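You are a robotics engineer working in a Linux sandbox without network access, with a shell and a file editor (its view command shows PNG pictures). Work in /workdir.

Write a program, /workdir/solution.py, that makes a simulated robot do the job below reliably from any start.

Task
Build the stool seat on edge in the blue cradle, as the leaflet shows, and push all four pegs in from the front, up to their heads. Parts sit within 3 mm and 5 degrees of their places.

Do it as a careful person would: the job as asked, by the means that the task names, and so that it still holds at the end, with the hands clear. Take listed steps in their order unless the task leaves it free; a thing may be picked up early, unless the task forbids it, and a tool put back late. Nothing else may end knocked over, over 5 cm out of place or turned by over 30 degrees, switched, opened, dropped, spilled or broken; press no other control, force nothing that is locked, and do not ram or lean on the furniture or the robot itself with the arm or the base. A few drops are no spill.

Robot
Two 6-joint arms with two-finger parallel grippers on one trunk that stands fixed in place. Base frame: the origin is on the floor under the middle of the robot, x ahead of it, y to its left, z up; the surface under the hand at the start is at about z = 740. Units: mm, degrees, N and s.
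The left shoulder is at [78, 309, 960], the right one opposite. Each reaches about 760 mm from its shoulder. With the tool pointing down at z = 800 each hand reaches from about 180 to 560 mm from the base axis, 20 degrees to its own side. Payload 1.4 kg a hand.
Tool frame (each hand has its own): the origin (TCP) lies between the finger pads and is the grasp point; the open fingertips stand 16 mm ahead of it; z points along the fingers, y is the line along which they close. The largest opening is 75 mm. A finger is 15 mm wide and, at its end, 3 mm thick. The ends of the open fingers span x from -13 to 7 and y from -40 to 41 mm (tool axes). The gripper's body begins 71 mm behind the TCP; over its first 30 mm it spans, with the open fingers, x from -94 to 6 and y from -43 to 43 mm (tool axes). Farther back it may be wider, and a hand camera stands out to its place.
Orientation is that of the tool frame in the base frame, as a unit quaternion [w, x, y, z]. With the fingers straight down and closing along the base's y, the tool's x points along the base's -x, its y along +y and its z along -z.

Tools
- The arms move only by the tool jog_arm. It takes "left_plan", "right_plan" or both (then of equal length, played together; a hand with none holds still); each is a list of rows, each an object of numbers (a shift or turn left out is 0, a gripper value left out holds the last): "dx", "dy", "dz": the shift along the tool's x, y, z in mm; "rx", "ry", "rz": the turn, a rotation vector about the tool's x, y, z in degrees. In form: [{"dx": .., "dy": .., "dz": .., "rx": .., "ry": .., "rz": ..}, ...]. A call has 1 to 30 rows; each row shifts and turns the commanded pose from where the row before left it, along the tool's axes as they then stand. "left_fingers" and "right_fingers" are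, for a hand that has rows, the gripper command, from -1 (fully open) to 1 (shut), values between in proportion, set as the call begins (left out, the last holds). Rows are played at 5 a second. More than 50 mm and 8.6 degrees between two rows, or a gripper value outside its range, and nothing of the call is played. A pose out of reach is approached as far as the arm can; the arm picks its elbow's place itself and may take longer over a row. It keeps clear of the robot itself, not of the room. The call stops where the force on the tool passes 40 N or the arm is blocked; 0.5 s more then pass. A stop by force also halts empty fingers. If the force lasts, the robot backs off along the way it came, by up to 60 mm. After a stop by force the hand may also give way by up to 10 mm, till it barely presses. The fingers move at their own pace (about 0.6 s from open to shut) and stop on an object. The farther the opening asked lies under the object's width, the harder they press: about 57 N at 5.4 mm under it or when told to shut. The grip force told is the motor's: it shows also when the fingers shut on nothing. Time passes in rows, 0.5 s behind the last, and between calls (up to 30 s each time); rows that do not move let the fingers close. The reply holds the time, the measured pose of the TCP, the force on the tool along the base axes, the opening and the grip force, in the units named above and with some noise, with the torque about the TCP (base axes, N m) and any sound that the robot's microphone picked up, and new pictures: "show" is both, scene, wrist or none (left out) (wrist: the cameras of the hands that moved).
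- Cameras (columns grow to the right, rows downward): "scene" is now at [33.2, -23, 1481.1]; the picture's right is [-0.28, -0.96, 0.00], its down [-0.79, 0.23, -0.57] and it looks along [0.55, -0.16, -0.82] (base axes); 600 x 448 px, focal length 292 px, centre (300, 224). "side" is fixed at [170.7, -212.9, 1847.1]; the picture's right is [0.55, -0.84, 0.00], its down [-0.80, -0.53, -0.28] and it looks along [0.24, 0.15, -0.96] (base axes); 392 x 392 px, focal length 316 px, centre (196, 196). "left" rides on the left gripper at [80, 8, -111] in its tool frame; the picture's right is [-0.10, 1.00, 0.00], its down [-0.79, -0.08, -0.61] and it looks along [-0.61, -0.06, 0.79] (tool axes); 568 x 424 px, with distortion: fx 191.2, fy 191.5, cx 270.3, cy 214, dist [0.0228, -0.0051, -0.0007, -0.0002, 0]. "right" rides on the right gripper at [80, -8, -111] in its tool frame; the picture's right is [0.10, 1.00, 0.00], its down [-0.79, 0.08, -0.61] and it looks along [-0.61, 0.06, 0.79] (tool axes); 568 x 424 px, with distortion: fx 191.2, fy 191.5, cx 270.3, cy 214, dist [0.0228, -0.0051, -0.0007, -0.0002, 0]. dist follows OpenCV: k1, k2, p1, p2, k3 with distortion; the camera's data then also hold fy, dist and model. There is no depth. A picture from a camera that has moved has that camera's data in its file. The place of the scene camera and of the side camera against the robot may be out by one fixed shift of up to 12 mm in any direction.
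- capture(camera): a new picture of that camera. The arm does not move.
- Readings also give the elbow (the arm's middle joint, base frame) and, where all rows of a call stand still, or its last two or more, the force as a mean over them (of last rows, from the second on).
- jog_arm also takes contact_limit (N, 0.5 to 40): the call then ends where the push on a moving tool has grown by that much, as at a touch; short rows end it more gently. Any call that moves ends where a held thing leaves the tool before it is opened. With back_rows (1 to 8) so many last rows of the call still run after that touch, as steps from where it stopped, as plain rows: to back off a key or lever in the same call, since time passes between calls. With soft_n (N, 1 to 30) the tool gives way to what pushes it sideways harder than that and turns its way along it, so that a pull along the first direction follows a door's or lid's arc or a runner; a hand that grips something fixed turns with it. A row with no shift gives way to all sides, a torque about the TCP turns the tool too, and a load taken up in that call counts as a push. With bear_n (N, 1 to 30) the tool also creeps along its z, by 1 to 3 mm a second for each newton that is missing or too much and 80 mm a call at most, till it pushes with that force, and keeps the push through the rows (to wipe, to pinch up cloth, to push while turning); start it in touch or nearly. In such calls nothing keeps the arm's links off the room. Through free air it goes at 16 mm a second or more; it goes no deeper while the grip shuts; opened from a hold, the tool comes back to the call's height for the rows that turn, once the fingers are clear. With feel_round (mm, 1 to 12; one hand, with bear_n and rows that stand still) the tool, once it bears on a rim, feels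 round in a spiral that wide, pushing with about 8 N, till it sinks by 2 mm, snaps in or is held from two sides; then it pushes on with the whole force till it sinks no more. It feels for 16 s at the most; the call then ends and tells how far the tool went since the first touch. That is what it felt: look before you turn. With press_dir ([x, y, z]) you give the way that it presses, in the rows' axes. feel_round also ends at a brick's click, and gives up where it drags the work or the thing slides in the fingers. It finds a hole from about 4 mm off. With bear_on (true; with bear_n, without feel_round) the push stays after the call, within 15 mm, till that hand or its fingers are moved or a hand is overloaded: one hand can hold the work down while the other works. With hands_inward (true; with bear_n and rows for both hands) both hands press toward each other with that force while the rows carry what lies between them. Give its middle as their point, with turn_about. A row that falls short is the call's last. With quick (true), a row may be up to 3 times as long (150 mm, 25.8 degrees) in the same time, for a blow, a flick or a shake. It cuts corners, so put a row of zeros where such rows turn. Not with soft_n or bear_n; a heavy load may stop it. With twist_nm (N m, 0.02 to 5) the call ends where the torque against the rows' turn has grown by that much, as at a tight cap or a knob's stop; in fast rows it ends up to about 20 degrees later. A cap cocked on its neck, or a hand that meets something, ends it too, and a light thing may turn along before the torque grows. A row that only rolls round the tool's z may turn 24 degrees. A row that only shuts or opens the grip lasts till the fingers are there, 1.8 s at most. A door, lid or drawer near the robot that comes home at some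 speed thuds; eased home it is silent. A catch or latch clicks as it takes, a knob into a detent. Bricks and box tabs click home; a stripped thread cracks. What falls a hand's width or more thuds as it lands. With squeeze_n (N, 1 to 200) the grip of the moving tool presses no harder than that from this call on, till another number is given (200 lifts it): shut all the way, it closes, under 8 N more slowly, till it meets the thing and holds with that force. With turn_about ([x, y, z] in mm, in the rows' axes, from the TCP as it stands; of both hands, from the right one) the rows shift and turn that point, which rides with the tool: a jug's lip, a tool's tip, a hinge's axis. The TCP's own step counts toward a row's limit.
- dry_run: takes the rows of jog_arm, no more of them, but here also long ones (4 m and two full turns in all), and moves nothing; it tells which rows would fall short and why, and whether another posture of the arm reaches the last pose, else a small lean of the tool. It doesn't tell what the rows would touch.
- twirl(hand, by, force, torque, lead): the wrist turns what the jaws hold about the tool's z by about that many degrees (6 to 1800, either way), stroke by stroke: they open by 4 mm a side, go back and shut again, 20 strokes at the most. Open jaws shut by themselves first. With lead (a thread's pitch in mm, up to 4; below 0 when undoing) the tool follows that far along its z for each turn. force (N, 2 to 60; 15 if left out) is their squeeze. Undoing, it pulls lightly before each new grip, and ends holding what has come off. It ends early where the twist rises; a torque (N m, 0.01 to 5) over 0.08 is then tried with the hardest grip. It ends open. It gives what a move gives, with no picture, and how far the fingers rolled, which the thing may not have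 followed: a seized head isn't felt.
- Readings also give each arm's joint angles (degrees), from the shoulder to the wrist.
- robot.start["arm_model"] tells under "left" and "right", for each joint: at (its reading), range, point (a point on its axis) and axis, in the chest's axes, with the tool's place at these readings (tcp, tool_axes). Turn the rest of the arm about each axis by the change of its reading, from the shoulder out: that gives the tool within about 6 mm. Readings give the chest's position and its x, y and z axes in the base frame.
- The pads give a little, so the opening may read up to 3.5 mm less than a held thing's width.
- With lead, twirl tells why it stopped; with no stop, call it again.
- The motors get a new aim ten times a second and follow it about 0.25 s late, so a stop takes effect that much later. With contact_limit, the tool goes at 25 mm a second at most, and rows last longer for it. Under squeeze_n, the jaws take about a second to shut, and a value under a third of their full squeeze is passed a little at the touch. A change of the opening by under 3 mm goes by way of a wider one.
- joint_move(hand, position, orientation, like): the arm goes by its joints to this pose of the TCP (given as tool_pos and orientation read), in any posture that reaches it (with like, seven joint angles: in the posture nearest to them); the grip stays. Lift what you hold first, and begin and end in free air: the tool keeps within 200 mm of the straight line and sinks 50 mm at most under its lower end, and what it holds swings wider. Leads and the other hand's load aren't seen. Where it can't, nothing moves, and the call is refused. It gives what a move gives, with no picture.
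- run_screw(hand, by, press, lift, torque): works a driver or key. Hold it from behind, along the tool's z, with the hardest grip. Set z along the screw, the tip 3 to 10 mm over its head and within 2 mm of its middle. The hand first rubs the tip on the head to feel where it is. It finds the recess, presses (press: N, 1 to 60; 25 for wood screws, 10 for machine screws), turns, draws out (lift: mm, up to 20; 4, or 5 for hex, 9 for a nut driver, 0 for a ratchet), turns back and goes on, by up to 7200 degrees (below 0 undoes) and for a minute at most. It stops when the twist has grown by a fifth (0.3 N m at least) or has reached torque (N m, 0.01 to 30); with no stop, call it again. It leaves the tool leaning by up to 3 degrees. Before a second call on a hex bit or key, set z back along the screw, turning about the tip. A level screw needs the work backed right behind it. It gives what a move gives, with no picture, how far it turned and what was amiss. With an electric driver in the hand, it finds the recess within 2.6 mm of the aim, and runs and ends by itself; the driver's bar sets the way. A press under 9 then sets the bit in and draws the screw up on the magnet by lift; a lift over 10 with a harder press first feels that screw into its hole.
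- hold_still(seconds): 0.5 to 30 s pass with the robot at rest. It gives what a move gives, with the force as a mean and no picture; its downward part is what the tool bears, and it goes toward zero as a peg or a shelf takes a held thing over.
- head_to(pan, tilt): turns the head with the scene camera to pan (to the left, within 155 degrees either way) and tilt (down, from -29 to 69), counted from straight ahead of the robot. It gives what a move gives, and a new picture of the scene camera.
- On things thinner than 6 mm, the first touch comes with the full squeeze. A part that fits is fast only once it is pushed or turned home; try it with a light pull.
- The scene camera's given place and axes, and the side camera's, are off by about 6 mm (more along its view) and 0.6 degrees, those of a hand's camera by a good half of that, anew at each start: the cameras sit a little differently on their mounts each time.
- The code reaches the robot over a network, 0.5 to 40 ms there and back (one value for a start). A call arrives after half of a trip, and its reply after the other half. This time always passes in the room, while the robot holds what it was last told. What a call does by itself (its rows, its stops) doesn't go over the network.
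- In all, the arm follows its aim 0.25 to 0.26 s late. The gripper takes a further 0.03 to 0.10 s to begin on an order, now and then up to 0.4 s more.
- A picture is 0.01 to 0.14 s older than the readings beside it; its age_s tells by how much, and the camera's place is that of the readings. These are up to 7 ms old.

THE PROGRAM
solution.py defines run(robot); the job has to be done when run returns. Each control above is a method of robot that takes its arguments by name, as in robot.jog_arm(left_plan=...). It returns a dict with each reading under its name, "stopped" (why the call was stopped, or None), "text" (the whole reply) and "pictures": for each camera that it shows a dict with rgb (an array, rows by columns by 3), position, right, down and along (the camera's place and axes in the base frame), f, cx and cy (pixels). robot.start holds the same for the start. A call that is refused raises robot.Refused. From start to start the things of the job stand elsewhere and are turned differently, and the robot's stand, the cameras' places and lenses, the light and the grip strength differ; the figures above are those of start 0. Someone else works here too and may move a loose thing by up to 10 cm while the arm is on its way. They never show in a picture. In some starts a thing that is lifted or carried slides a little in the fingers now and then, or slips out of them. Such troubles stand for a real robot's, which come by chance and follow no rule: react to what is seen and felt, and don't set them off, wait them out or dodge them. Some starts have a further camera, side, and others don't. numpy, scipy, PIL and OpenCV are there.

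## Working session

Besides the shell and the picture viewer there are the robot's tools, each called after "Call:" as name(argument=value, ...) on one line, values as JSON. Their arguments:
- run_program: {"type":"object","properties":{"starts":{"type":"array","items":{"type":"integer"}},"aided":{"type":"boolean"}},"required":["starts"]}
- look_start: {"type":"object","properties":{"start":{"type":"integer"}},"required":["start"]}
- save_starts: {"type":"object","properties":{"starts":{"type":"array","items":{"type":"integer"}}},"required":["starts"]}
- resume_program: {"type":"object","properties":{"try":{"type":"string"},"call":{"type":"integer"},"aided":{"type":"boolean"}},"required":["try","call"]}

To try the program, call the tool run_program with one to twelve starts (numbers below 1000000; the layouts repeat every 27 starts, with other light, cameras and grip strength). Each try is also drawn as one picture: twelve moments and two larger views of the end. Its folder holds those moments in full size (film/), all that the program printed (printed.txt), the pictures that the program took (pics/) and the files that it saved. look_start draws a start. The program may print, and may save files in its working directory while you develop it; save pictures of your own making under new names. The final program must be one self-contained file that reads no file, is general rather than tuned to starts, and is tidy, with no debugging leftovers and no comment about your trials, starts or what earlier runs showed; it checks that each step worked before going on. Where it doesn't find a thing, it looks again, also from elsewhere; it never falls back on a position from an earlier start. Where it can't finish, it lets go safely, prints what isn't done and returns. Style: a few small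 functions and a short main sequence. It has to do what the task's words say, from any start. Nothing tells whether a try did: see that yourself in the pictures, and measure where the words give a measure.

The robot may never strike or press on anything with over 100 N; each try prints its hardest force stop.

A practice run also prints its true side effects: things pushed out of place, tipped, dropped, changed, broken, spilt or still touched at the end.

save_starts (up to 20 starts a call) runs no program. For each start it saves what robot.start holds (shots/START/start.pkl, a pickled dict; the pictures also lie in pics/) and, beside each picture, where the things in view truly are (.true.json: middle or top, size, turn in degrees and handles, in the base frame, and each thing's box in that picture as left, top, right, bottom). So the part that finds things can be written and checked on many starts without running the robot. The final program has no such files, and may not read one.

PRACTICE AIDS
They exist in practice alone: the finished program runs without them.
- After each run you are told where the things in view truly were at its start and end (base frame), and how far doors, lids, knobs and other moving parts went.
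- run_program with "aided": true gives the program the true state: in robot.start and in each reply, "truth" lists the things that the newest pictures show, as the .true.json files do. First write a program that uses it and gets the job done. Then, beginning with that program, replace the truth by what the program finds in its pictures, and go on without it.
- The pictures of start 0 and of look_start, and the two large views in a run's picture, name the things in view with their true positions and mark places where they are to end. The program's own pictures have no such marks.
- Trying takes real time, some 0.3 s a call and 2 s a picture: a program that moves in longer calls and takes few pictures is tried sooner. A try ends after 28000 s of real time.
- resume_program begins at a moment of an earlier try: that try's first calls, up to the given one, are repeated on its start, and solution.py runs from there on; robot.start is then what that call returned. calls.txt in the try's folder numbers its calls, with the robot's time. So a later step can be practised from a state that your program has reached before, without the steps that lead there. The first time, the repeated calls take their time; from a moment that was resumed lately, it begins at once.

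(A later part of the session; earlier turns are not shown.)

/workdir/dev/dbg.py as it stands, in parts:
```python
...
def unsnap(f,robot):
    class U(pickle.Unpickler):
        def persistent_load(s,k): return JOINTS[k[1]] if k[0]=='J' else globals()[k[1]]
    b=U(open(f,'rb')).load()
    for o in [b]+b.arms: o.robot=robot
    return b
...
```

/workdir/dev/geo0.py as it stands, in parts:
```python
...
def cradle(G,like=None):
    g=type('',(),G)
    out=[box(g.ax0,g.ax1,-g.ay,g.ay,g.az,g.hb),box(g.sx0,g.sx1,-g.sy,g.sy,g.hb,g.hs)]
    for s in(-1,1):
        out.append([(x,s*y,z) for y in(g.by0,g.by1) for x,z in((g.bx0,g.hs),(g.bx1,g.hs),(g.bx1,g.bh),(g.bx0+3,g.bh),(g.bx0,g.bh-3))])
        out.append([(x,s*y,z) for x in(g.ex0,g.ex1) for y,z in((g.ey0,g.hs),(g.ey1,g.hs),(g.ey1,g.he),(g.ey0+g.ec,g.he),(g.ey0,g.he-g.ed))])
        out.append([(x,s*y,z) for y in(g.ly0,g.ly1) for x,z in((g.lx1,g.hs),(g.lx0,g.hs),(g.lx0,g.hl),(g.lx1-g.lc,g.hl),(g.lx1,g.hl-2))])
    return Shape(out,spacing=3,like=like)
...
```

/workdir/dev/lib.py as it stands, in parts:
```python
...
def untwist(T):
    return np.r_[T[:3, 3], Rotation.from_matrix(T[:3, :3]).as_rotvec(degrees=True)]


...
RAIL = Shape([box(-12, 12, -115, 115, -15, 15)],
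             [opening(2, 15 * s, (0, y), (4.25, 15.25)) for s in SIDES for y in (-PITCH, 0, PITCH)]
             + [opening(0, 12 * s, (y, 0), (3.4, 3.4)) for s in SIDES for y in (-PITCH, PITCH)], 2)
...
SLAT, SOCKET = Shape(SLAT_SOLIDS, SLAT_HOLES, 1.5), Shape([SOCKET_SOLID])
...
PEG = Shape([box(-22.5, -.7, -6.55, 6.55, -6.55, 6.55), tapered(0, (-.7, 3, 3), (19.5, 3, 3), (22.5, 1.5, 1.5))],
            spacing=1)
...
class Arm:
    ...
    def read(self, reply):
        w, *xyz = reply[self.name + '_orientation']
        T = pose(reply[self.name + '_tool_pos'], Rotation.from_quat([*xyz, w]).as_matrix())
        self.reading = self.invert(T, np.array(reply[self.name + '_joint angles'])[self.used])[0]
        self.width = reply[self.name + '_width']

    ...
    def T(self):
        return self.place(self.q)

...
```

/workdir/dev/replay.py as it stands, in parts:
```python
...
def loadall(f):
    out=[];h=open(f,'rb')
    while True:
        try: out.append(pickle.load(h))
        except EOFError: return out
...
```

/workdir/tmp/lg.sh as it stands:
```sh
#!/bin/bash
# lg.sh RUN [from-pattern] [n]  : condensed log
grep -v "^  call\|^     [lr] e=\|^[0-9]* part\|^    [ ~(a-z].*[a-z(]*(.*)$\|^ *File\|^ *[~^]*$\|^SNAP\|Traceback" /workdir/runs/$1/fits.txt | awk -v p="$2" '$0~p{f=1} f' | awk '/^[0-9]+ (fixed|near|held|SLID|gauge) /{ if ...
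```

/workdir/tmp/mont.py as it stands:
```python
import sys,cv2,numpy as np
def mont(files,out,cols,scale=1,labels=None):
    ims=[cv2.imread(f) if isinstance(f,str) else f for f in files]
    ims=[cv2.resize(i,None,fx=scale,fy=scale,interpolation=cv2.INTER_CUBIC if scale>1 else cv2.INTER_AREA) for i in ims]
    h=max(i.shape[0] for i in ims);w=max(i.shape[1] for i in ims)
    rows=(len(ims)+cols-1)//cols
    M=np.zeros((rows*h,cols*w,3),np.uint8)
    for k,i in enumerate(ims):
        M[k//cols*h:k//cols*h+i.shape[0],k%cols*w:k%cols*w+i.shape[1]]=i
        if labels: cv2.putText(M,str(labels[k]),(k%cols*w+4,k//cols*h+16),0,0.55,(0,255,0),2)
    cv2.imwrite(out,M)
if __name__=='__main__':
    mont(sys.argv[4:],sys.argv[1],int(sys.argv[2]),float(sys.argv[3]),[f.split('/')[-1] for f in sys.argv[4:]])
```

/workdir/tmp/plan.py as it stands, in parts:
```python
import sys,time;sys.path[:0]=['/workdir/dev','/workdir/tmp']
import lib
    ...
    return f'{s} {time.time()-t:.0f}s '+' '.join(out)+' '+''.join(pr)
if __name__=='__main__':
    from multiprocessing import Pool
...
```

View /workdir/tmp/m.png

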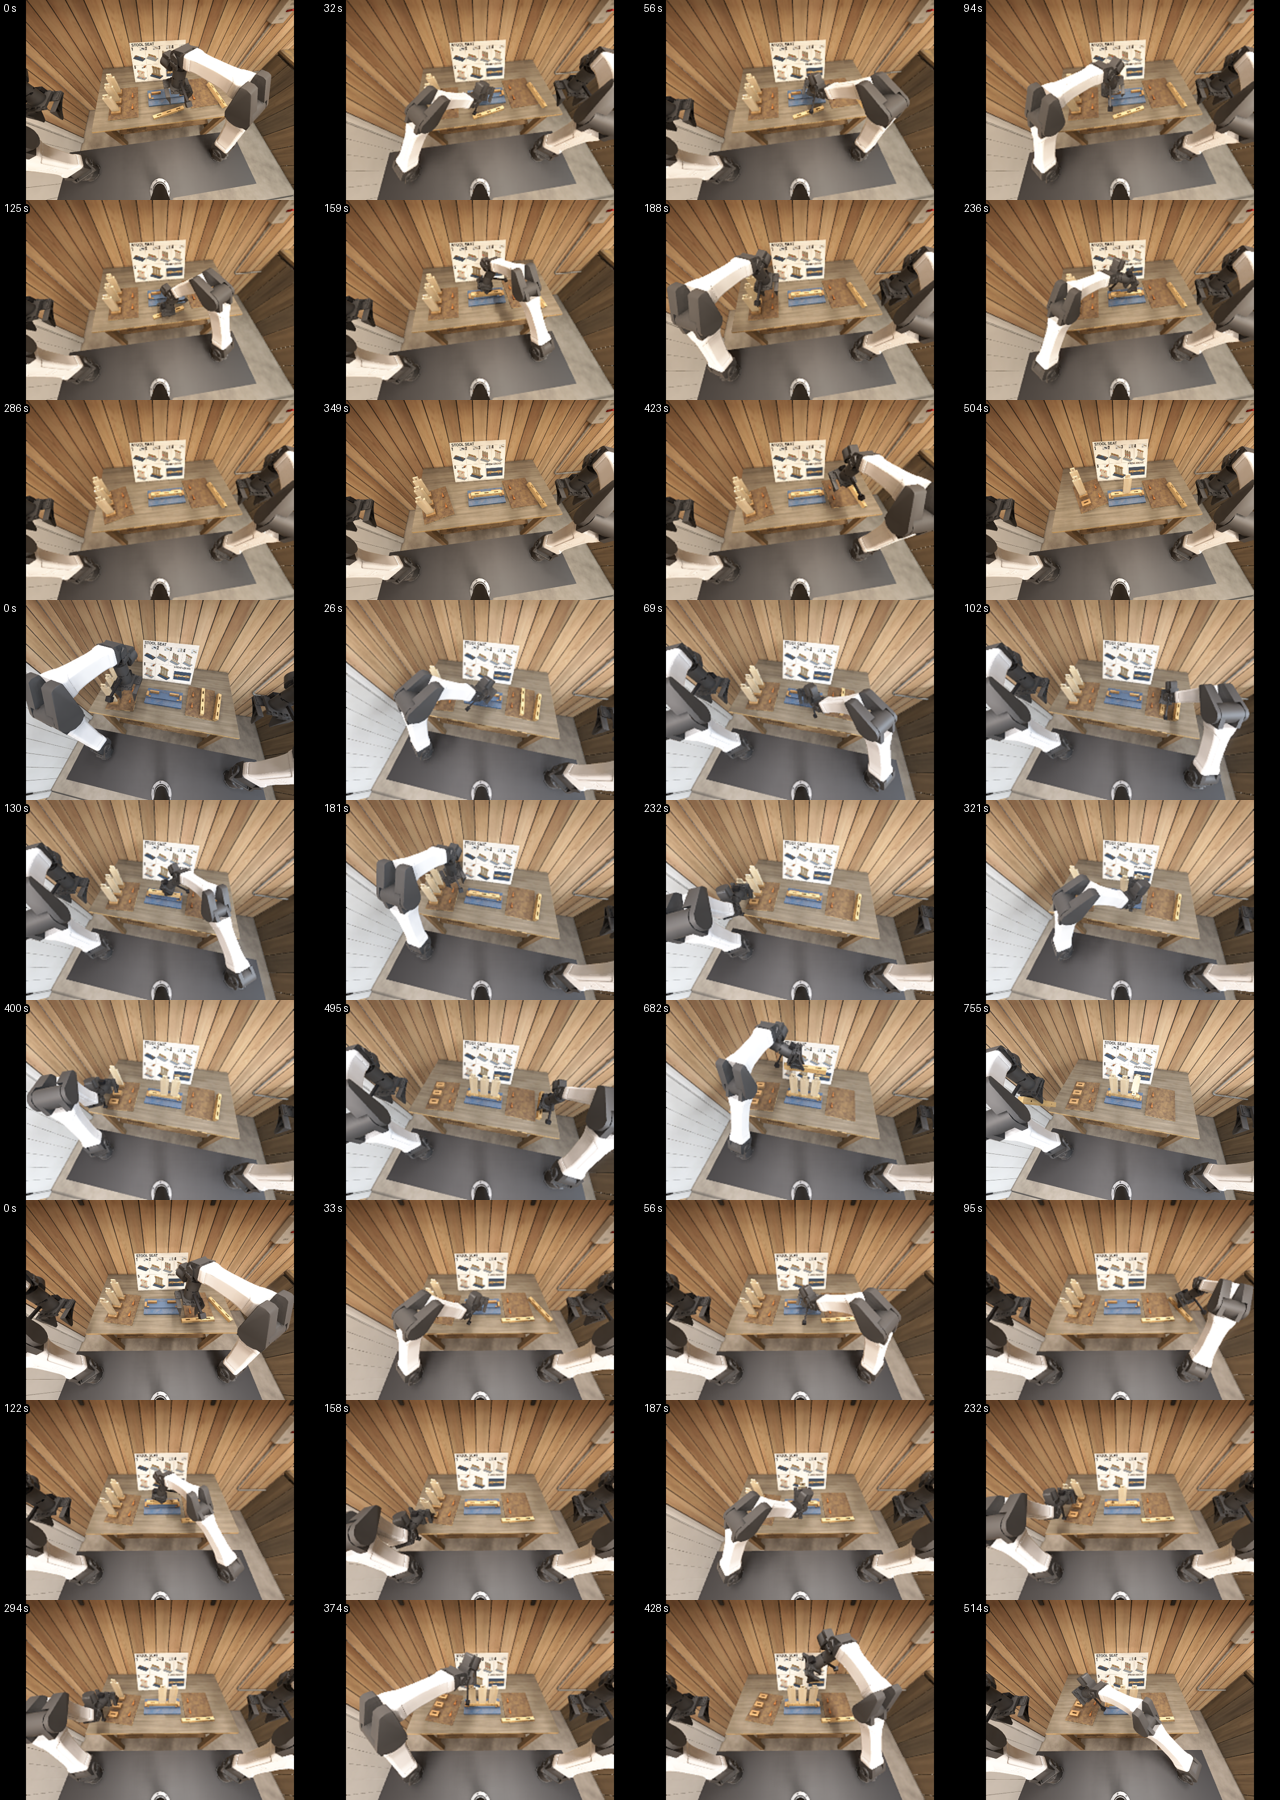

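```bash
cd /workdir && tmp/lg.sh 024_start2 "## middle" 60 260; cat > tmp/sn.py <<'E'
import sys,glob;sys.path[:0]=['/workdir/dev','/workdir/tmp']
from lib import *
exec(open('/workdir/dev/dbg.py').read())
def load(run,n): return unsnap(f'/workdir/runs/{run}/snap_{n}.pkl',None)
def show(b):
    print(' cradle',untwist(b.cradle.T).round(1),[f"{'rsp'[[RAIL,SLAT,PEG].index(p.shape)]}{p.score:.2f}{p.T[:3,3].round().astype(int)}{'U' if p.T[2,2]>.9 else ''}" for p in b.loose],'sock',[p.T[:2,3].round().astype(int).tolist() for p in b.sockets])
if __name__=='__main__':
    for n in sorted(int(f.split('_')[-1][:-4]) for f in glob.glob(f'/workdir/runs/{sys.argv[1]}/snap*')):
        if len(sys.argv)<3 or n>=int(sys.argv[2]): print(n,end='');show(load(sys.argv[1],n))
E
python3 tmp/sn.py 024_start2; python3 tmp/sn.py 024_start20 150
```

```text
 |## middle slat None |pick 1.7 left [427.63 248.13 857.32] [ -4. 0. -23. 0. 112. 0.]26 f0.69/308 |sight True 0.48 [424.41 255.52 861.03] [1.37 0.08 0.37 0.06 0.31 0.7 ] |!! (press_home if joint in bench.built else insert)(bench, joint) |<run_path>.Setback: no
28 f0.84/528
29 f0.84/726 |pick 0.0 right [ 609.92 -496.49 858.77] [ -4. 0. -23. 0. 112. 0.]
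30 f0.56/191 |sight False 0.0 [ 609.92 -496.49 858.77] [5.25 6.18 1.92 0.82 0.54 2.63] |<run_path>.Setback: the part is not where it was |## middle slat None
32 f0.53/200
33 f0.00/0
34 f0.50/388
35 f0.41/399
36 f0.62/48
37 f0.00/0 |<run_path>.Setback: no such part is within reach |## middle slat None
39 f0.83/725
40 f0.86/103
41 f0.86/601
42 f0.85/452 |pick 0.3 right [415.94 287.61 860.81] [ -4. 0. -23. 0. 112. 0.]
43 f0.72/43 |sight True 0.72 [416.08 289.89 860.05] [1.44 0.46 0.21 0.13 0.34 0.91]
44 f0.00/0 |sight True 0.53 [411.46 289.54 859.78] [0.98 0.31 0.27 0.13 0.36 0.77]
45 f0.00/0 |sight True 0.19 [411.12 290.89 859.73] [0.77 0.24 0.35 0.12 0.29 0.85] |miss [-0.1 -0.1 -0.7 0.2 -0.1 -0.1]
46 f0.00/0 h0.78/174 |picked [ 0.8 -0.2 2. -1.9 0.8 -0.3]
47 f0.70/403 n0.77/335 h0.80/188 | r [ 1.4 -2.8 44.9 -0.5 0.1 -0.1] [45.1 3.8] sway [-0.5 -0.1 0.2 -0. -0.1 0. ]
48 f0.63/511 n0.70/433 h0.77/189 | r [-0.7 0.6 35.5 -0.1 0.4 0.3] [35.6 1.6] sway [-0.3 0. 0.1 0. -0.2 -0. ]
49 f0.72/409 n0.73/429 h0.80/190 | r [ 0.2 -0.7 32. -0.1 0.5 0. ] [32.1 1. ] sway [-0.4 -0.1 0.1 -0. -0.1 -0. ]
50 f0.73/405 n0.82/410 h0.80/172 | r [-1.1 1.2 27.5 -0.1 -1. 0.5] [27.6 1.1] sway [ 0.1 0.2 0.1 -0.1 0.3 -0.2] | push 27.6 0 [-0.3, -0.4, 5.2] slat[-12 -4 171]2 rail[-10 -6 49]0
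51 f0.72/403 n0.82/409 h0.81/172 | r [-1.3 0.5 27. 0.2 -1.1 0.2] [27.1 0.8] sway [ 0.4 0.3 0. -0.1 0.4 -0.2] | push 27.1 1 [-8.0, -2.9, 4.0] slat[-12 -5 170]2 rail[-10 -6 49]0
52 f0.69/423 n0.76/413 h0.80/170 | r [ 0.2 0.5 23.6 -0. -0.3 0.4] [23.6 0.9] sway [-0.1 0.4 0. -0.1 0. -0.2] | push 23.6 0 [-7.1, -2.3, 4.0] slat[-11 -5 167]1 rail[-10 -6 49]0
53 f0.70/424 n0.77/415 h0.80/168 | r [-0.1 0.5 23. -0. -0.5 0.5] [23. 1.] sway [ 0.3 0.3 -0. -0.1 0.2 -0.1] | push 23.0 1 [-6.4, -2.4, 6.4] slat[-10 -5 167]1 rail[-10 -6 49]0
54 f0.73/426 n0.81/418 h0.82/171 | r [ 0.8 0.4 22.5 0. -0. 0.4] [22.5 1. ] sway [ 0.4 0.3 -0. -0.1 0.3 -0.2] | push 22.5 2 [-6.8, -2.3, 5.4] slat[ -9 -5 166]0 rail[-10 -6 49]0
55 f0.72/423 n0.78/419 h0.79/172 | r [-0.3 0.6 22.5 -0.1 -0.8 0.4] [22.5 1.3] sway [ 0.6 0.3 -0.1 -0. 0.4 -0.1] | push 22.5 3 [-4.2, -3.5, 6.1] slat[-10 -5 166]0 rail[-10 -5 49]0
56 f0.74/425 n0.82/421 h0.79/173 | r [ 0.7 1. 22.6 -0.4 0. 0.3] [22.7 0.8] sway [ 0.7 0.4 -0.1 -0.1 0.5 -0.2] | push 22.7 4 [-5.1, -3.5, 5.4] slat[ -9 -4 166]1 rail[-10 -5 49]0
57 f0.65/383 n0.72/353 g0.79/200 | gauge right 0.79 200 1.3 [0.5 0. 1.3 0.1 0.7 0.1] slat[ -9 -6 144]0 rail[-10 -6 49]0 |## right slat None |pick 1.6 left [493.29 310.2 858.85] [ -8. 0. -23. 0. 112. 0.]
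58 f0.00/0 |sight False 0.0 [493.29 310.2 858.85] [5.13 5.22 1.53 0.54 0.49 2.62] |<run_path>.Setback: the part is not where it was

26 cradle [ 514.5 -111.9  740.     0.     0.     0.4] ['r0.90[ 373 -108  760]U', 's0.60[428 248 857]U', 's0.59[584 254 860]U', 'p0.65[ 482 -320  754]U', 's0.45[506 247 858]U', 'p0.52[ 580 -316  755]U', 'p0.47[455 146 756]U', 'p0.42[555 145 756]U', 'r0.35[ 476 -497  768]U'] sock [[427, 248], [585, 255], [506, 247]]
57 cradle [ 514.5 -111.9  740.     0.     0.     0.4] ['s0.60[428 248 857]U', 's0.59[584 254 860]U', 'p0.65[ 482 -320  754]U', 's0.45[506 247 858]U', 'p0.52[ 580 -316  755]U', 'p0.47[455 146 756]U', 'p0.42[555 145 756]U', 'r0.35[ 476 -497  768]U'] sock [[427, 248], [585, 255], [506, 247]]
61 cradle [ 514.5 -111.9  740.     0.     0.     0.4] ['s0.60[424 256 861]U', 's0.59[584 254 860]U', 'p0.65[ 482 -320  754]U', 's0.45[506 247 858]U', 'p0.52[ 580 -316  755]U', 'p0.47[455 146 756]U', 'p0.42[555 145 756]U', 'r0.35[ 476 -497  768]U'] sock [[427, 248], [585, 255], [506, 247]]
72 cradle [ 514.5 -111.9  740.     0.     0.     0.4] ['s0.66[426 254 862]U', 's0.43[506 250 859]U', 'p0.62[455 144 755]U', 'p0.62[ 482 -320  754]U', 's0.40[ 610 -496  859]U', 'p0.55[ 580 -315  754]U', 'r0.42[ 478 -497  766]U', 'p0.34[554 144 755]U'] sock [[426, 254], [506, 250], [610, -497]]
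91 cradle [ 509.5 -114.3  740.    -0.    -0.  -179.5] ['s0.67[415 291 858]U', 's0.65[492 311 858]U', 's0.53[568 332 858]U', 'p0.47[473 194 755]U', 'p0.44[ 475 -323  756]U', 'p0.43[ 574 -314  756]U', 'p0.42[568 219 756]U'] sock [[415, 291], [491, 312], [568, 332]]
141 cradle [ 517.1 -114.6  740.     0.     0.     0.5] ['s0.68[493 310 859]U', 's0.63[567 329 858]U', 'p0.54[474 191 755]U', 'p0.47[ 484 -323  755]U', 'p0.45[568 218 755]U', 'p0.45[ 582 -318  755]U', 'r0.43[ 491 -505  749]U'] sock [[416, 288], [493, 310], [567, 329]]
179 cradle [510.9 -23.  740.    0.    0.   -0.5] ['r0.76[ 385 -272  767]U', 'p0.68[ 465 -233  754]U', 'p0.60[448 222 755]U', 'p0.55[ 563 -232  755]U', 'p0.53[545 206 756]U'] sock [[434, 334], [513, 320], [591, 307]]
182 cradle [510.9 -23.  740.    0.    0.   -0.5] ['r0.76[ 385 -272  767]U', 'p0.68[ 465 -233  754]U', 'p0.60[448 222 755]U', 'p0.55[ 563 -232  755]U', 'p0.53[545 206 756]U'] sock [[434, 334], [513, 320], [591, 307]]
188 cradle [510.9 -23.  740.    0.    0.   -0.5] ['r0.76[ 385 -272  767]U', 'p0.68[ 465 -233  754]U', 'p0.60[448 222 755]U', 'p0.55[ 563 -232  755]U', 'p0.53[545 206 756]U'] sock [[434, 334], [513, 320], [591, 307]]
216 cradle [507.7 -23.3 740.    0.    0.  179.4] ['p0.58[ 562 -224  754]U', 'r0.56[ 385 -272  764]U', 'p0.46[544 186 752]U', 'p0.34[ 392 -153  756]U'] sock [[434, 334], [513, 320], [591, 307]]
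```

```bash
cd /workdir && tmp/lg.sh 024_start4 "## top" 100 220 | tail -22; grep -B8 -A1 "out of reach, app" runs/024_start9/fits.txt | cut -c1-200; python3 - <<'E'
import sys;sys.path[:0]=['/workdir/dev','/workdir/tmp']
from replay import *
R=loadall('/workdir/runs/024_start9/joints.pkl');print([r['q'].round(0) for r in R[-8:]])
R=[r for r in loadall('/workdir/runs/024_start4/joints.pkl') if r['arm']=='left'];print([r['q'].round(0) for r in R[4:16]])
E
```

```text
127 f0.52/460 n0.71/458 h0.77/229 | r [-2.9 -0.7 30.4 0.2 0.1 -0. ] [30.8 3. ] sway [ 4.9 -0.7 -0.2 0.1 1.2 0. ]
128 f0.60/460 n0.72/457 h0.75/232 | r [-4. -1. 30.2 0. -0.2 -0.4] [30.2 4.5] sway [ 4.5 -0.9 -0.1 0.1 1.2 -0.2]
129 f0.58/460 n0.72/459 h0.76/232 | r [-3.8 -1.1 30.1 0.1 0. -0.2] [30.2 4.1] sway [ 4.3 -0.8 -0.2 0.1 1.1 -0.2]
130 f0.58/463 n0.72/460 h0.75/231 | r [-4.2 -1. 30.2 -0.1 -0.4 -0.3] [30.3 4.6] sway [ 4.3 -1.2 -0.1 0.1 1.1 -0.1]
131 f0.56/463 n0.64/463 h0.76/214 | r [ 3.1 -1.5 30.3 -0.3 -2.4 -0.8] [30.8 4.9] sway [ 2.3 -0.3 -0.1 0.1 0.9 0.6] | push 30.8 1 [6.0, 0.4, 6.0] slat[ 1 11 144]0 rail[ 1 10 268]2
132 f0.56/466 n0.74/471 h0.77/223 | r [-3. -0.3 29.9 0. -1.7 0.5] [30. 3.3] sway [ 3.6 -0.6 0.1 0.1 0.9 0. ] | push 30.0 2 [4.6, -0.2, 5.1] slat[ 0 11 144]0 rail[ -3 11 268]1
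133 f0.61/466 n0.72/472 h0.76/227 | r [-4.2 -0.2 30.1 -0.2 -2.1 0.1] [30.4 3.8] sway [ 4.6 -0.9 0. 0.1 1.1 -0.2] | push 30.4 3 [1.5, -0.3, 2.0] slat[ 0 11 144]0 rail[ -3 11 268]1
134 f0.56/468 n0.70/473 h0.75/223 | r [-3.7 -0.2 30. -0.1 -1.7 -0.2] [30.2 3.5] sway [ 4.7 -0.8 0.1 0.2 1.1 -0.2] | push 30.2 4 [-1.6, -0.5, 0.2] slat[ 0 11 144]0 rail[ -2 11 268]1 |<run_path>.Setback: the part did not g
135 f0.64/441 n0.66/439 h0.84/288 | r [-6.1 1.2 42.9 -0. 1. -0.1] [43. 6.5] sway [ 0.5 -0. -0.1 -0. 0.4 -0. ]
136 f0.59/441 n0.71/438 h0.78/216 | r [-5.1 -0.4 31.2 0.8 0.1 -0.3] [32.3 5.5] sway [ 0.7 -0.3 -0.1 -0. 0.4 -0.2]
137 f0.65/445 n0.70/443 h0.79/209 | r [-3.2 0.3 29.5 0.3 -0.1 -0.1] [30. 3.3] sway [ 0.7 -0.2 -0.1 -0. 0.4 -0.1]
138 f0.65/435 n0.72/441 h0.80/209 | r [-4.2 -1. 29.3 0.3 -0. -0.2] [29.8 4.5] sway [ 0.6 -0.1 -0.3 -0.1 0.4 -0.1]
139 f0.66/446 n0.69/443 h0.79/220 | r [-4.8 -0.2 32.9 0.4 -0.5 -0.3] [33.4 5.1] sway [ 0.5 0. -0.1 -0. 0.4 -0.2]
140 f0.55/444 n0.70/444 h0.79/214 | r [-5.8 -1. 30. 0.3 0.1 -0.5] [30.5 6.6] sway [ 0.5 -0.4 -0.2 -0.1 0.5 -0.1]
141 f0.60/442 n0.71/443 h0.79/206 | r [-3. -1. 29.1 -0. -0.2 0.2] [29.1 3.2] sway [ 0.5 -0.2 -0.2 -0.1 0.5 -0.2]
142 f0.53/441 n0.70/440 h0.79/220 | r [-5.3 -0.9 32.2 0.3 -0.5 -0.4] [32.7 5.9] sway [ 0.8 -0.3 -0.2 -0.1 0.5 -0.2]
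143 f0.54/440 n0.66/430 h0.76/201 | r [-1.7 -0.4 29.3 -0.4 -2.5 0.5] [29.9 1.8] sway [ 3.9 -0.6 -0.2 0. 1.2 -0.6] | push 29.9 0 [6.3, 0.5, 3.0] slat[ 1 11 144]0 rail[ 1 10 269]2
144 f0.53/431 n0.72/433 h0.80/212 | r [-4.7 -1.1 29.2 -0.4 -0.8 -0.6] [29.9 5.4] sway [ 2. -0.4 -0.2 -0.1 0.7 -0.4] | push 29.9 1 [-10.9, -2.1, -3.1] slat[ 0 11 144]0 rail[ -3 10 269]1
145 f0.62/429 n0.70/435 h0.77/204 | r [-2.2 -0.4 28.7 -0. -1.1 -0.2] [28.7 2.3] sway [ 1.8 -0.1 -0.2 -0. 0.7 -0.3] | push 28.7 2 [-6.3, 0.1, -0.5] slat[ 0 11 144]0 rail[ -1 11 268]1
146 f0.57/407 n0.70/406 h0.75/202 | r [ 0.1 0.7 26.8 1.9 -1.5 -0.1] [29.7 1.2] sway [ 2. 0.1 -0.2 -0.1 0.8 0.1] | push 29.7 3 [6.6, 0.3, 4.9] slat[ 0 11 144]0 rail[ 1 12 266]2
147 f0.58/402 n0.69/400 S0.76/211 | r [-0.2 -1.4 23.2 5. -0.9 0.8] [30.8 1.3] sway [ 2.2 -0.4 -0.1 -0. 0.6 -0.4] | push 30.8 4 [-3.2, -1.5, 0.6] slat[ 0 11 144]0 rail[ 1 10 263]5 |<run_path>.Setback: the part did not go 

     l e=[-0.07 -0.84  0.24  0.31  1.17  1.15] side=[-1  1  1 -1 -1 -1] run=[0.1 1.1 1.4 4.7 1.1 2.4] -> [0.5 3.4 6.6]
  call 164 jog_arm t=316.4  [] w=53.3,33.6 
  call 165 jog_arm t=317.2  [] w=53.3,33.6 
69 fixed q0.80 w193 [ 1.2 -1.1 -0.5  0.3  0.2 -0.1]
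69 near q0.84 w225 [-0.   0.1  0.1  0.2  0.1 -0. ]
69 held q0.80 w198 [-0.4 -0.1 -0.6  0.2  3.1  0. ]
     l [ 1.5  2.7 23.5 -0.8  1.6  1. ] [23.8  1.8] sway [ 0.1  0.1  0.  -0.   0.1 -0.2]
  push 23.8 4 [-2.6, 0.6, 4.3] slat[ -4  -6 166]2 rail[-6 -8 49]0
  call 166 jog_arm t=319.0  ['left hand out of reach, approached as far as the arm can'] w=63.9,33.6 
!! line 1452, in build
[array([ 47.,  48.,  82., -15., 132.,  17.]), array([ 47.,  48.,  84., -19., 132.,  16.]), array([ 47.,  49.,  86., -23., 132.,  15.]), array([ 47.,  49.,  87., -25., 132.,  15.]), array([ 47.,  49.,  88., -29., 132.,  13.]), array([ 47.,  49.,  90., -35., 132.,  11.]), array([ 52.,  45., 105., -44., 137.,  12.]), array([-38.,   4., 100.,  74.,  90., -31.])]
[array([ 30.,  24., 132., -30.,  99.,   7.]), array([-4., 19., 93., 56., 92., 17.]), array([-38.,   5.,  96.,  78.,  90., -30.]), array([-39.,   2.,  98.,  77.,  89., -31.]), array([  9.,  23.,  87.,  57., 102.,  47.]), array([-39.,   2.,  97.,  78.,  89., -31.]), array([-39.,   3., 172., -57.,  59., -14.]), array([-35.,   9., 168., -62.,  62., -12.]), array([-30.,  19., 161., -67.,  67., -10.]), array([-29.,  17., 160., -65.,  68., -11.]), array([-29.,  18., 161., -65.,  69., -10.]), array([-28.,   1., 159., -49.,  70., -10.])]
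```

```bash
cd /workdir
cat > solution.py <<'E'
def run(robot):
    print(robot.start['text'][:900])
    print(robot.dry_run(left_plan=[{}])['text'][:600])
    r=robot.jog_arm(left_plan=[{}]*4,left_fingers=-.71);print(r['text'][:900])
    r=robot.jog_arm(left_plan=[{}]*4);print(r['text'][:500])
E
```

```text
(no output)
```

Call:
resume_program(try="024_start9", call=165)

```text
start 9: the program ran to its end; ended at 320 s after 3 calls; force stops 0; side effects: seat slat is still touched; picture: runs/025_start9/film.png
truly, at the start (base frame, mm): seat slat middle [460.0, 286.0, 859.0], turned -95.0 degrees; seat slat middle [540.0, 279.0, 859.0], turned -95.0 degrees; seat slat middle [619.0, 273.0, 859.0], turned -95.0 degrees; mortised rail middle [507.0, -342.0, 764.0], turned 0.0 degrees; square peg middle [481.0, 174.0, 756.0], turned -95.0 degrees; square peg middle [458.0, -272.0, 756.0], turned -90.0 degrees; mortised rail middle [507.0, -410.0, 764.0], turned 0.0 degrees; square peg middle [580.0, 165.0, 756.0], turned -95.0 degrees; square peg middle [558.0, -272.0, 756.0], turned -90.0 degrees; parts board middle [507.0, -337.0, 744.0], turned -90.0 degrees; parts board middle [536.0, 235.0, 759.0], turned -95.0 degrees
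truly, at the end (base frame, mm): seat slat middle [560.0, -58.0, 864.0], turned -89.0 degrees; seat slat middle [542.0, 276.0, 859.0], turned -94.0 degrees; seat slat middle [622.0, 270.0, 859.0], turned -94.0 degrees; mortised rail middle [557.0, -70.0, 789.0], turned 90.0 degrees; square peg middle [485.0, 170.0, 756.0], turned -94.0 degrees; square peg middle [458.0, -272.0, 756.0], turned -90.0 degrees; mortised rail middle [507.0, -410.0, 764.0], turned 0.0 degrees; square peg middle [585.0, 162.0, 756.0], turned -94.0 degrees; square peg middle [558.0, -272.0, 756.0], turned -90.0 degrees; seat cradle middle [557.0, -70.0, 770.0], turned -90.0 degrees; seat leaflet middle [816.0, 10.0, 873.0], turned -92.0 degrees; parts board middle [507.0, -337.0, 744.0], turned -90.0 degrees; parts board middle [539.0, 231.0, 759.0], turned -94.0 degrees
t: 317.4
left_tool_pos: [561.0, -62.3, 871.5]
left_orientation: [0.626, 0.037, 0.778, -0.028]
left_ft_force: [2.2, 0.6, -2.1]
left_mean force: [2.45, -0.22, -2.15]
left_torque: [-0.02, 0.04, -0.07]
left_width: 52.9
left_gripper_force: 50.3
left_joint angles: [45.0, 50.7, 0.0, 91.5, -36.2, 128.7, 10.0]
left_elbow: [221.1, 142.0, 1125.7]
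right_tool_pos: [235.6, -468.2, 1011.5]
right_orientation: [0.011, 0.068, 0.997, -0.016]
right_ft_force: [0.8, 0.9, -0.7]
right_mean force: [0.92, -0.62, -0.06]
right_torque: [0.02, -0.05, 0.03]
right_width: 33.6
right_gripper_force: 0.0
right_joint angles: [-38.1, 0.1, 0.0, 97.1, 80.7, 90.7, -30.3]
right_elbow: [77.3, -315.2, 1224.6]
left joints allow a turn about the tool's z of: [120.0, -110.0]
chest position: [-0.2, -0.1, 960.0]
chest axes: [[1.0, 0.0, 0.0], [0.0, 1.0, 0.0], [0.0, 0.0, 1.0]]
head pan, tilt: [-0.1, 58.1]
every row is in reach
t: 319.0
left_tool_pos: [560.4, -63.5, 871.6]
left_orientation: [0.626, 0.037, 0.778, -0.028]
left_ft_force: [1.7, -0.4, -0.8]
left_mean force: [1.77, -0.53, -1.71]
left_torque: [0.03, 0.09, -0.05]
left_width: 64.0
left_gripper_force: 0.1
left_joint angles: [45.1, 50.7, 0.0, 91.5, -36.2, 128.7, 10.0]
left_elbow: [216.8, 141.5, 1126.2]
right_tool_pos: [235.6, -468.2, 1011.5]
right_orientation: [0.011, 0.068, 0.997, -0.016]
right_ft_force: [0.7, -1.6, -0.8]
right_mean force: [0.8, -0.68, -0.06]
right_torque: [-0.01, -0.09, 0.06]
right_width: 33.6
right_gripper_force: 0.2
right_joint angles: [-38.1, 0.1, 0.0, 97.1, 80.7, 90.7, -30.2]
right_elbow: [77.3, -315.2, 1224.6]
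left joints allow a turn about the tool's z of: [120.0, -110.0]
chest position: [-0.2, -0.1, 960.0]
chest axes: [[1.0, 0.0, 0.0], [0.0, 1.0, 0.0], [0.0, 0.0, 1.0]]
head pan, tilt: [-0.1, 58.1]
t: 320.3
left_tool_pos: [560.4, -63.7, 871.8]
left_orientation: [0.627, 0.037, 0.778, -0.029]
left_ft_force: [2.4, -0.7, -1.6]
left_mean force: [1.75, -0.39, -1.77]
left_torque: [-0.01, 0.09, -0.06]
left_width: 64.0
left_gripper_force: 0.0
left_joint angles: [45.1, 50.7, 0.0, 91.5, -36.2, 128.7, 10.0]
left_elbow: [216.8, 141.5, 1126.2]
right_tool_pos: [235.5, -468.2, 1011.5]
right_orientation: [0.011, 0.068, 0.997, -0.016]
right_ft_force: [0.9, -1.9, -0.5]
right_mean force: [0.68, -0.69, 0.19]
r
```

```bash
cd /workdir && ls && wc -l src/* && cat src/a_*.py src/b_*.py
```

```text
dev
pics
runs
shots
solution.py
src
src_v1
start0
tmp
   71 src/a_geometry.py
   96 src/b_shapes.py
  161 src/c_tracker.py
  248 src/d_arm.py
  183 src/e_bench.py
  118 src/f_finding.py
  136 src/g_grasps.py
  259 src/h_steps.py
  207 src/i_joining.py
 1479 total
"""Builds the stool seat on edge in the cradle: rail, three slats, top rail, four pegs.

Every part is found and tracked by fitting the edges of its model to the camera pictures. The
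arms are soft and their readings inexact, so each arm is calibrated on the cradle as it works,
and every part is lined up by sight before it is pushed home. Units: mm, degrees, N.
"""
import contextlib
import functools
import itertools

import cv2
import numpy as np
from numpy.linalg import inv, norm, solve
from scipy.ndimage import gaussian_filter
from scipy.spatial import ConvexHull, cKDTree
from scipy.spatial.transform import Rotation

RNG = np.random.default_rng(0)
EYE = np.eye(4)
UP = np.array([0., 0., 1.])
SIDES = (-1, 1)


class Setback(Exception):
    """A step did not work out; the job goes on from what the cameras then show."""


# ---------------------------------------------------------------- poses

def pose(position=(0, 0, 0), axes=EYE[:3, :3]):
    T = np.eye(4)
    T[:3, :3], T[:3, 3] = axes, position
    return T


def twist(v):
    """The pose of a shift v[:3] and a rotation vector v[3:]."""
    return pose(v[:3], cv2.Rodrigues(np.radians(np.array(v[3:], float)))[0])


def untwist(T):
    return np.r_[T[:3, 3], Rotation.from_matrix(T[:3, :3]).as_rotvec(degrees=True)]


def shift(x=0, y=0, z=0):
    return pose((x, y, z))


def turn(x=0, y=0, z=0):
    return twist((0, 0, 0, x, y, z))


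def apply(T, points):
    return np.asarray(points, float) @ T[:3, :3].T + T[:3, 3]


def adjoint(T):
    """Turns small twists in the frame T into twists in the frame that T is given in."""
    A = np.zeros((6, 6))
    A[:3, :3] = A[3:, 3:] = T[:3, :3]
    A[:3, 3:] = np.radians(np.cross(T[:3, 3], T[:3, :3].T).T)
    return A


def spread(*sigmas):
    """The covariance of a twist, from six deviations or one for shifts and one for turns."""
    return np.diag(np.repeat(np.square(sigmas, dtype=float), 6 // len(sigmas)))


def box(x0, x1, y0, y1, z0, z1):
    return list(itertools.product((x0, x1), (y0, y1), (z0, z1)))


# ---------------------------------------------------------------- models of the things

class Shape:
    """Convex solids and flat marks, with points sampled along their edges."""

    def __init__(self, solids, marks=(), spacing=2.5):
        solids = [np.array(corners, float) for corners in solids]
        self.bounds = [(v.min(0), v.max(0)) for v in solids]
        self.hulls, edges = [], []
        for v in solids:
            planes = ConvexHull(v).equations
            planes = planes[np.unique(planes.round(4) + 0., axis=0, return_index=True)[1]]
            on = np.abs(v @ planes[:, :3].T + planes[:, 3]) < 1e-3
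            self.hulls.append(planes)
            edges += [(v[i], v[j], planes[on[i] & on[j]]) for i in range(len(v)) for j in range(i)
                      if (on[i] & on[j]).sum() == 2]
        for line, normal in marks:
            line, plane = np.array(line, float), np.r_[normal, -np.dot(normal, line[0])]
            edges += [(a, b, np.array([plane, plane])) for a, b in zip(line, line[1:])]
        samples = [(a + (b - a) * (k + .5) / n, (b - a) / n, faces, number)
                   for number, (a, b, faces) in enumerate(edges)
                   for n in [int(norm(b - a) / spacing)] for k in range(n)]
        self.points, self.steps, self.faces, self.edge = map(np.array, zip(*samples))
        self.size = norm(self.points, axis=1).max()
        bend = (self.faces[:, 0, :3] * self.faces[:, 1, :3]).sum(1)
        self.blunt = (bend > .5) & (bend < .9999)

    @property
    def core(self):
        """Some points well inside the main solid."""
        low, high = self.bounds[0]
        return (low + high) / 2 + (high - low) * np.array(list(itertools.product((-.3, .3), (-.4, -.15, .15, .4), (-.3, .3))))

    def holds(self, points):
        return np.any([(points @ planes[:, :3].T + planes[:, 3] < 0).all(1) for planes in self.hulls], 0)

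    def hides(self, eye, points):
        """Which of the points the solids hide from the eye."""
        result = np.zeros(len(points), bool)
        for planes in self.hulls:
            rate = (points - eye) @ planes[:, :3].T + 1e-9
            t = -(planes[:, :3] @ eye + planes[:, 3] + .3) / rate
            result |= np.where(rate < 0, t, 0).max(1) < np.where(rate > 0, t, 1).min(1).clip(None, 1)
        return result


def opening(axis, level, centre, half):
    """The rim of a rectangular hole in the face that lies at that level along the axis."""
    rim = np.array([(-1, -1), (1, -1), (1, 1), (-1, 1), (-1, -1)]) * half + centre
    return np.insert(rim.astype(float), axis, level, axis=1), np.sign(level) * np.eye(3)[axis]


def tapered(axis, *sections):
    """The corners of a bar along the axis; a section is its level and two half widths."""
    return [np.insert(np.array([a * u, b * v], float), axis, level)
            for level, u, v in sections for a in SIDES for b in SIDES]


def cradle_solids():
    solids = [box(-70.3, 66.8, -140, 140, 3.4, 20.1), box(-23.8, 28.3, -135, 135, 20.1, 33.2)]
    for s in SIDES:
        solids.append([(x, s * y, z) for y in (40.4, 110.8) for x, z in
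                       ((12.9, 33.2), (23.2, 33.2), (23.2, 60), (15.9, 60), (12.9, 57))])
        solids.append([(x, s * y, z) for x in (-19.6, 19.8) for y, z in
                       ((116.2, 33.2), (133.6, 33.2), (133.6, 50), (120.3, 50), (116.2, 47))])
        solids.append([(x, s * y, z) for y in (98.4, 114.7) for x, z in
                       ((-13, 33.2), (-23.1, 33.2), (-23.1, 41), (-15.1, 41), (-13, 39))])
    return solids


# In the cradle's axes: x from the front to the back, y along the rails, z up.
PITCH = 72
CRADLE = Shape(cradle_solids(), spacing=3)
RAIL = Shape([box(-12, 12, -115, 115, -15, 15)],
             [opening(2, 15 * s, (0, y), (4.25, 15.25)) for s in SIDES for y in (-PITCH, 0, PITCH)]
             + [opening(0, 12 * s, (y, 0), (3.4, 3.4)) for s in SIDES for y in (-PITCH, PITCH)], 2)
SLAT_SOLIDS = [box(-6.8, 6.8, -26.8, 26.8, -79.5, 79.5),
               *(tapered(2, (79.5 * s, 4, 15), (106 * s, 4, 15), (109 * s, 2.25, 13.25)) for s in SIDES)]
SLAT_HOLES = [opening(0, 4 * s, (0, z), (3.65, 3.65)) for s in SIDES for z in (-95, 95)]
SOCKET_SOLID = box(-21, 21, -32, 32, -110, -81)
SLAT, SOCKET = Shape(SLAT_SOLIDS, SLAT_HOLES, 1.5), Shape([SOCKET_SOLID])
STORED_SLAT = Shape([*SLAT_SOLIDS[::2], SOCKET_SOLID], SLAT_HOLES[1::2])
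PEG = Shape([box(-22.5, -.7, -6.55, 6.55, -6.55, 6.55), tapered(0, (-.7, 3, 3), (19.5, 3, 3), (22.5, 1.5, 1.5))],
            spacing=1)
FLIPS = [EYE, turn(x=180), turn(y=180), turn(z=180)]
SYMMETRIES = {RAIL: FLIPS, SLAT: FLIPS, PEG: [turn(x=a) for a in (0, 90, 180, 270)]}

# In the tool's axes; a finger's y counts from its pad.
FINGER_OUTLINE = np.array([(-62, 3.7, -40), (-6.5, -.5, 14), (6.9, .2, 16), (4, 5.1, 13),
                           (4, 6.35, -2), (3, 13.2, -18), (2, 25.8, -45)])
FINGER_SECTIONS = np.array([(16, -12, 7, 3), (-2, -26, 6, 6.5), (-45, -66, 3, 26), (-68, -86, 2, 31)])
FINGERS = [Shape([[(x, s * y, z) for z, x0, x1, thick in FINGER_SECTIONS for x in (x0, x1) for y in (0, thick)]],
                 spacing=20) for s in SIDES]
PALM = Shape([box(-94, 6, -45, 45, -101, -62), box(-76, -12, -32, 32, -170, -101)], spacing=20)
```

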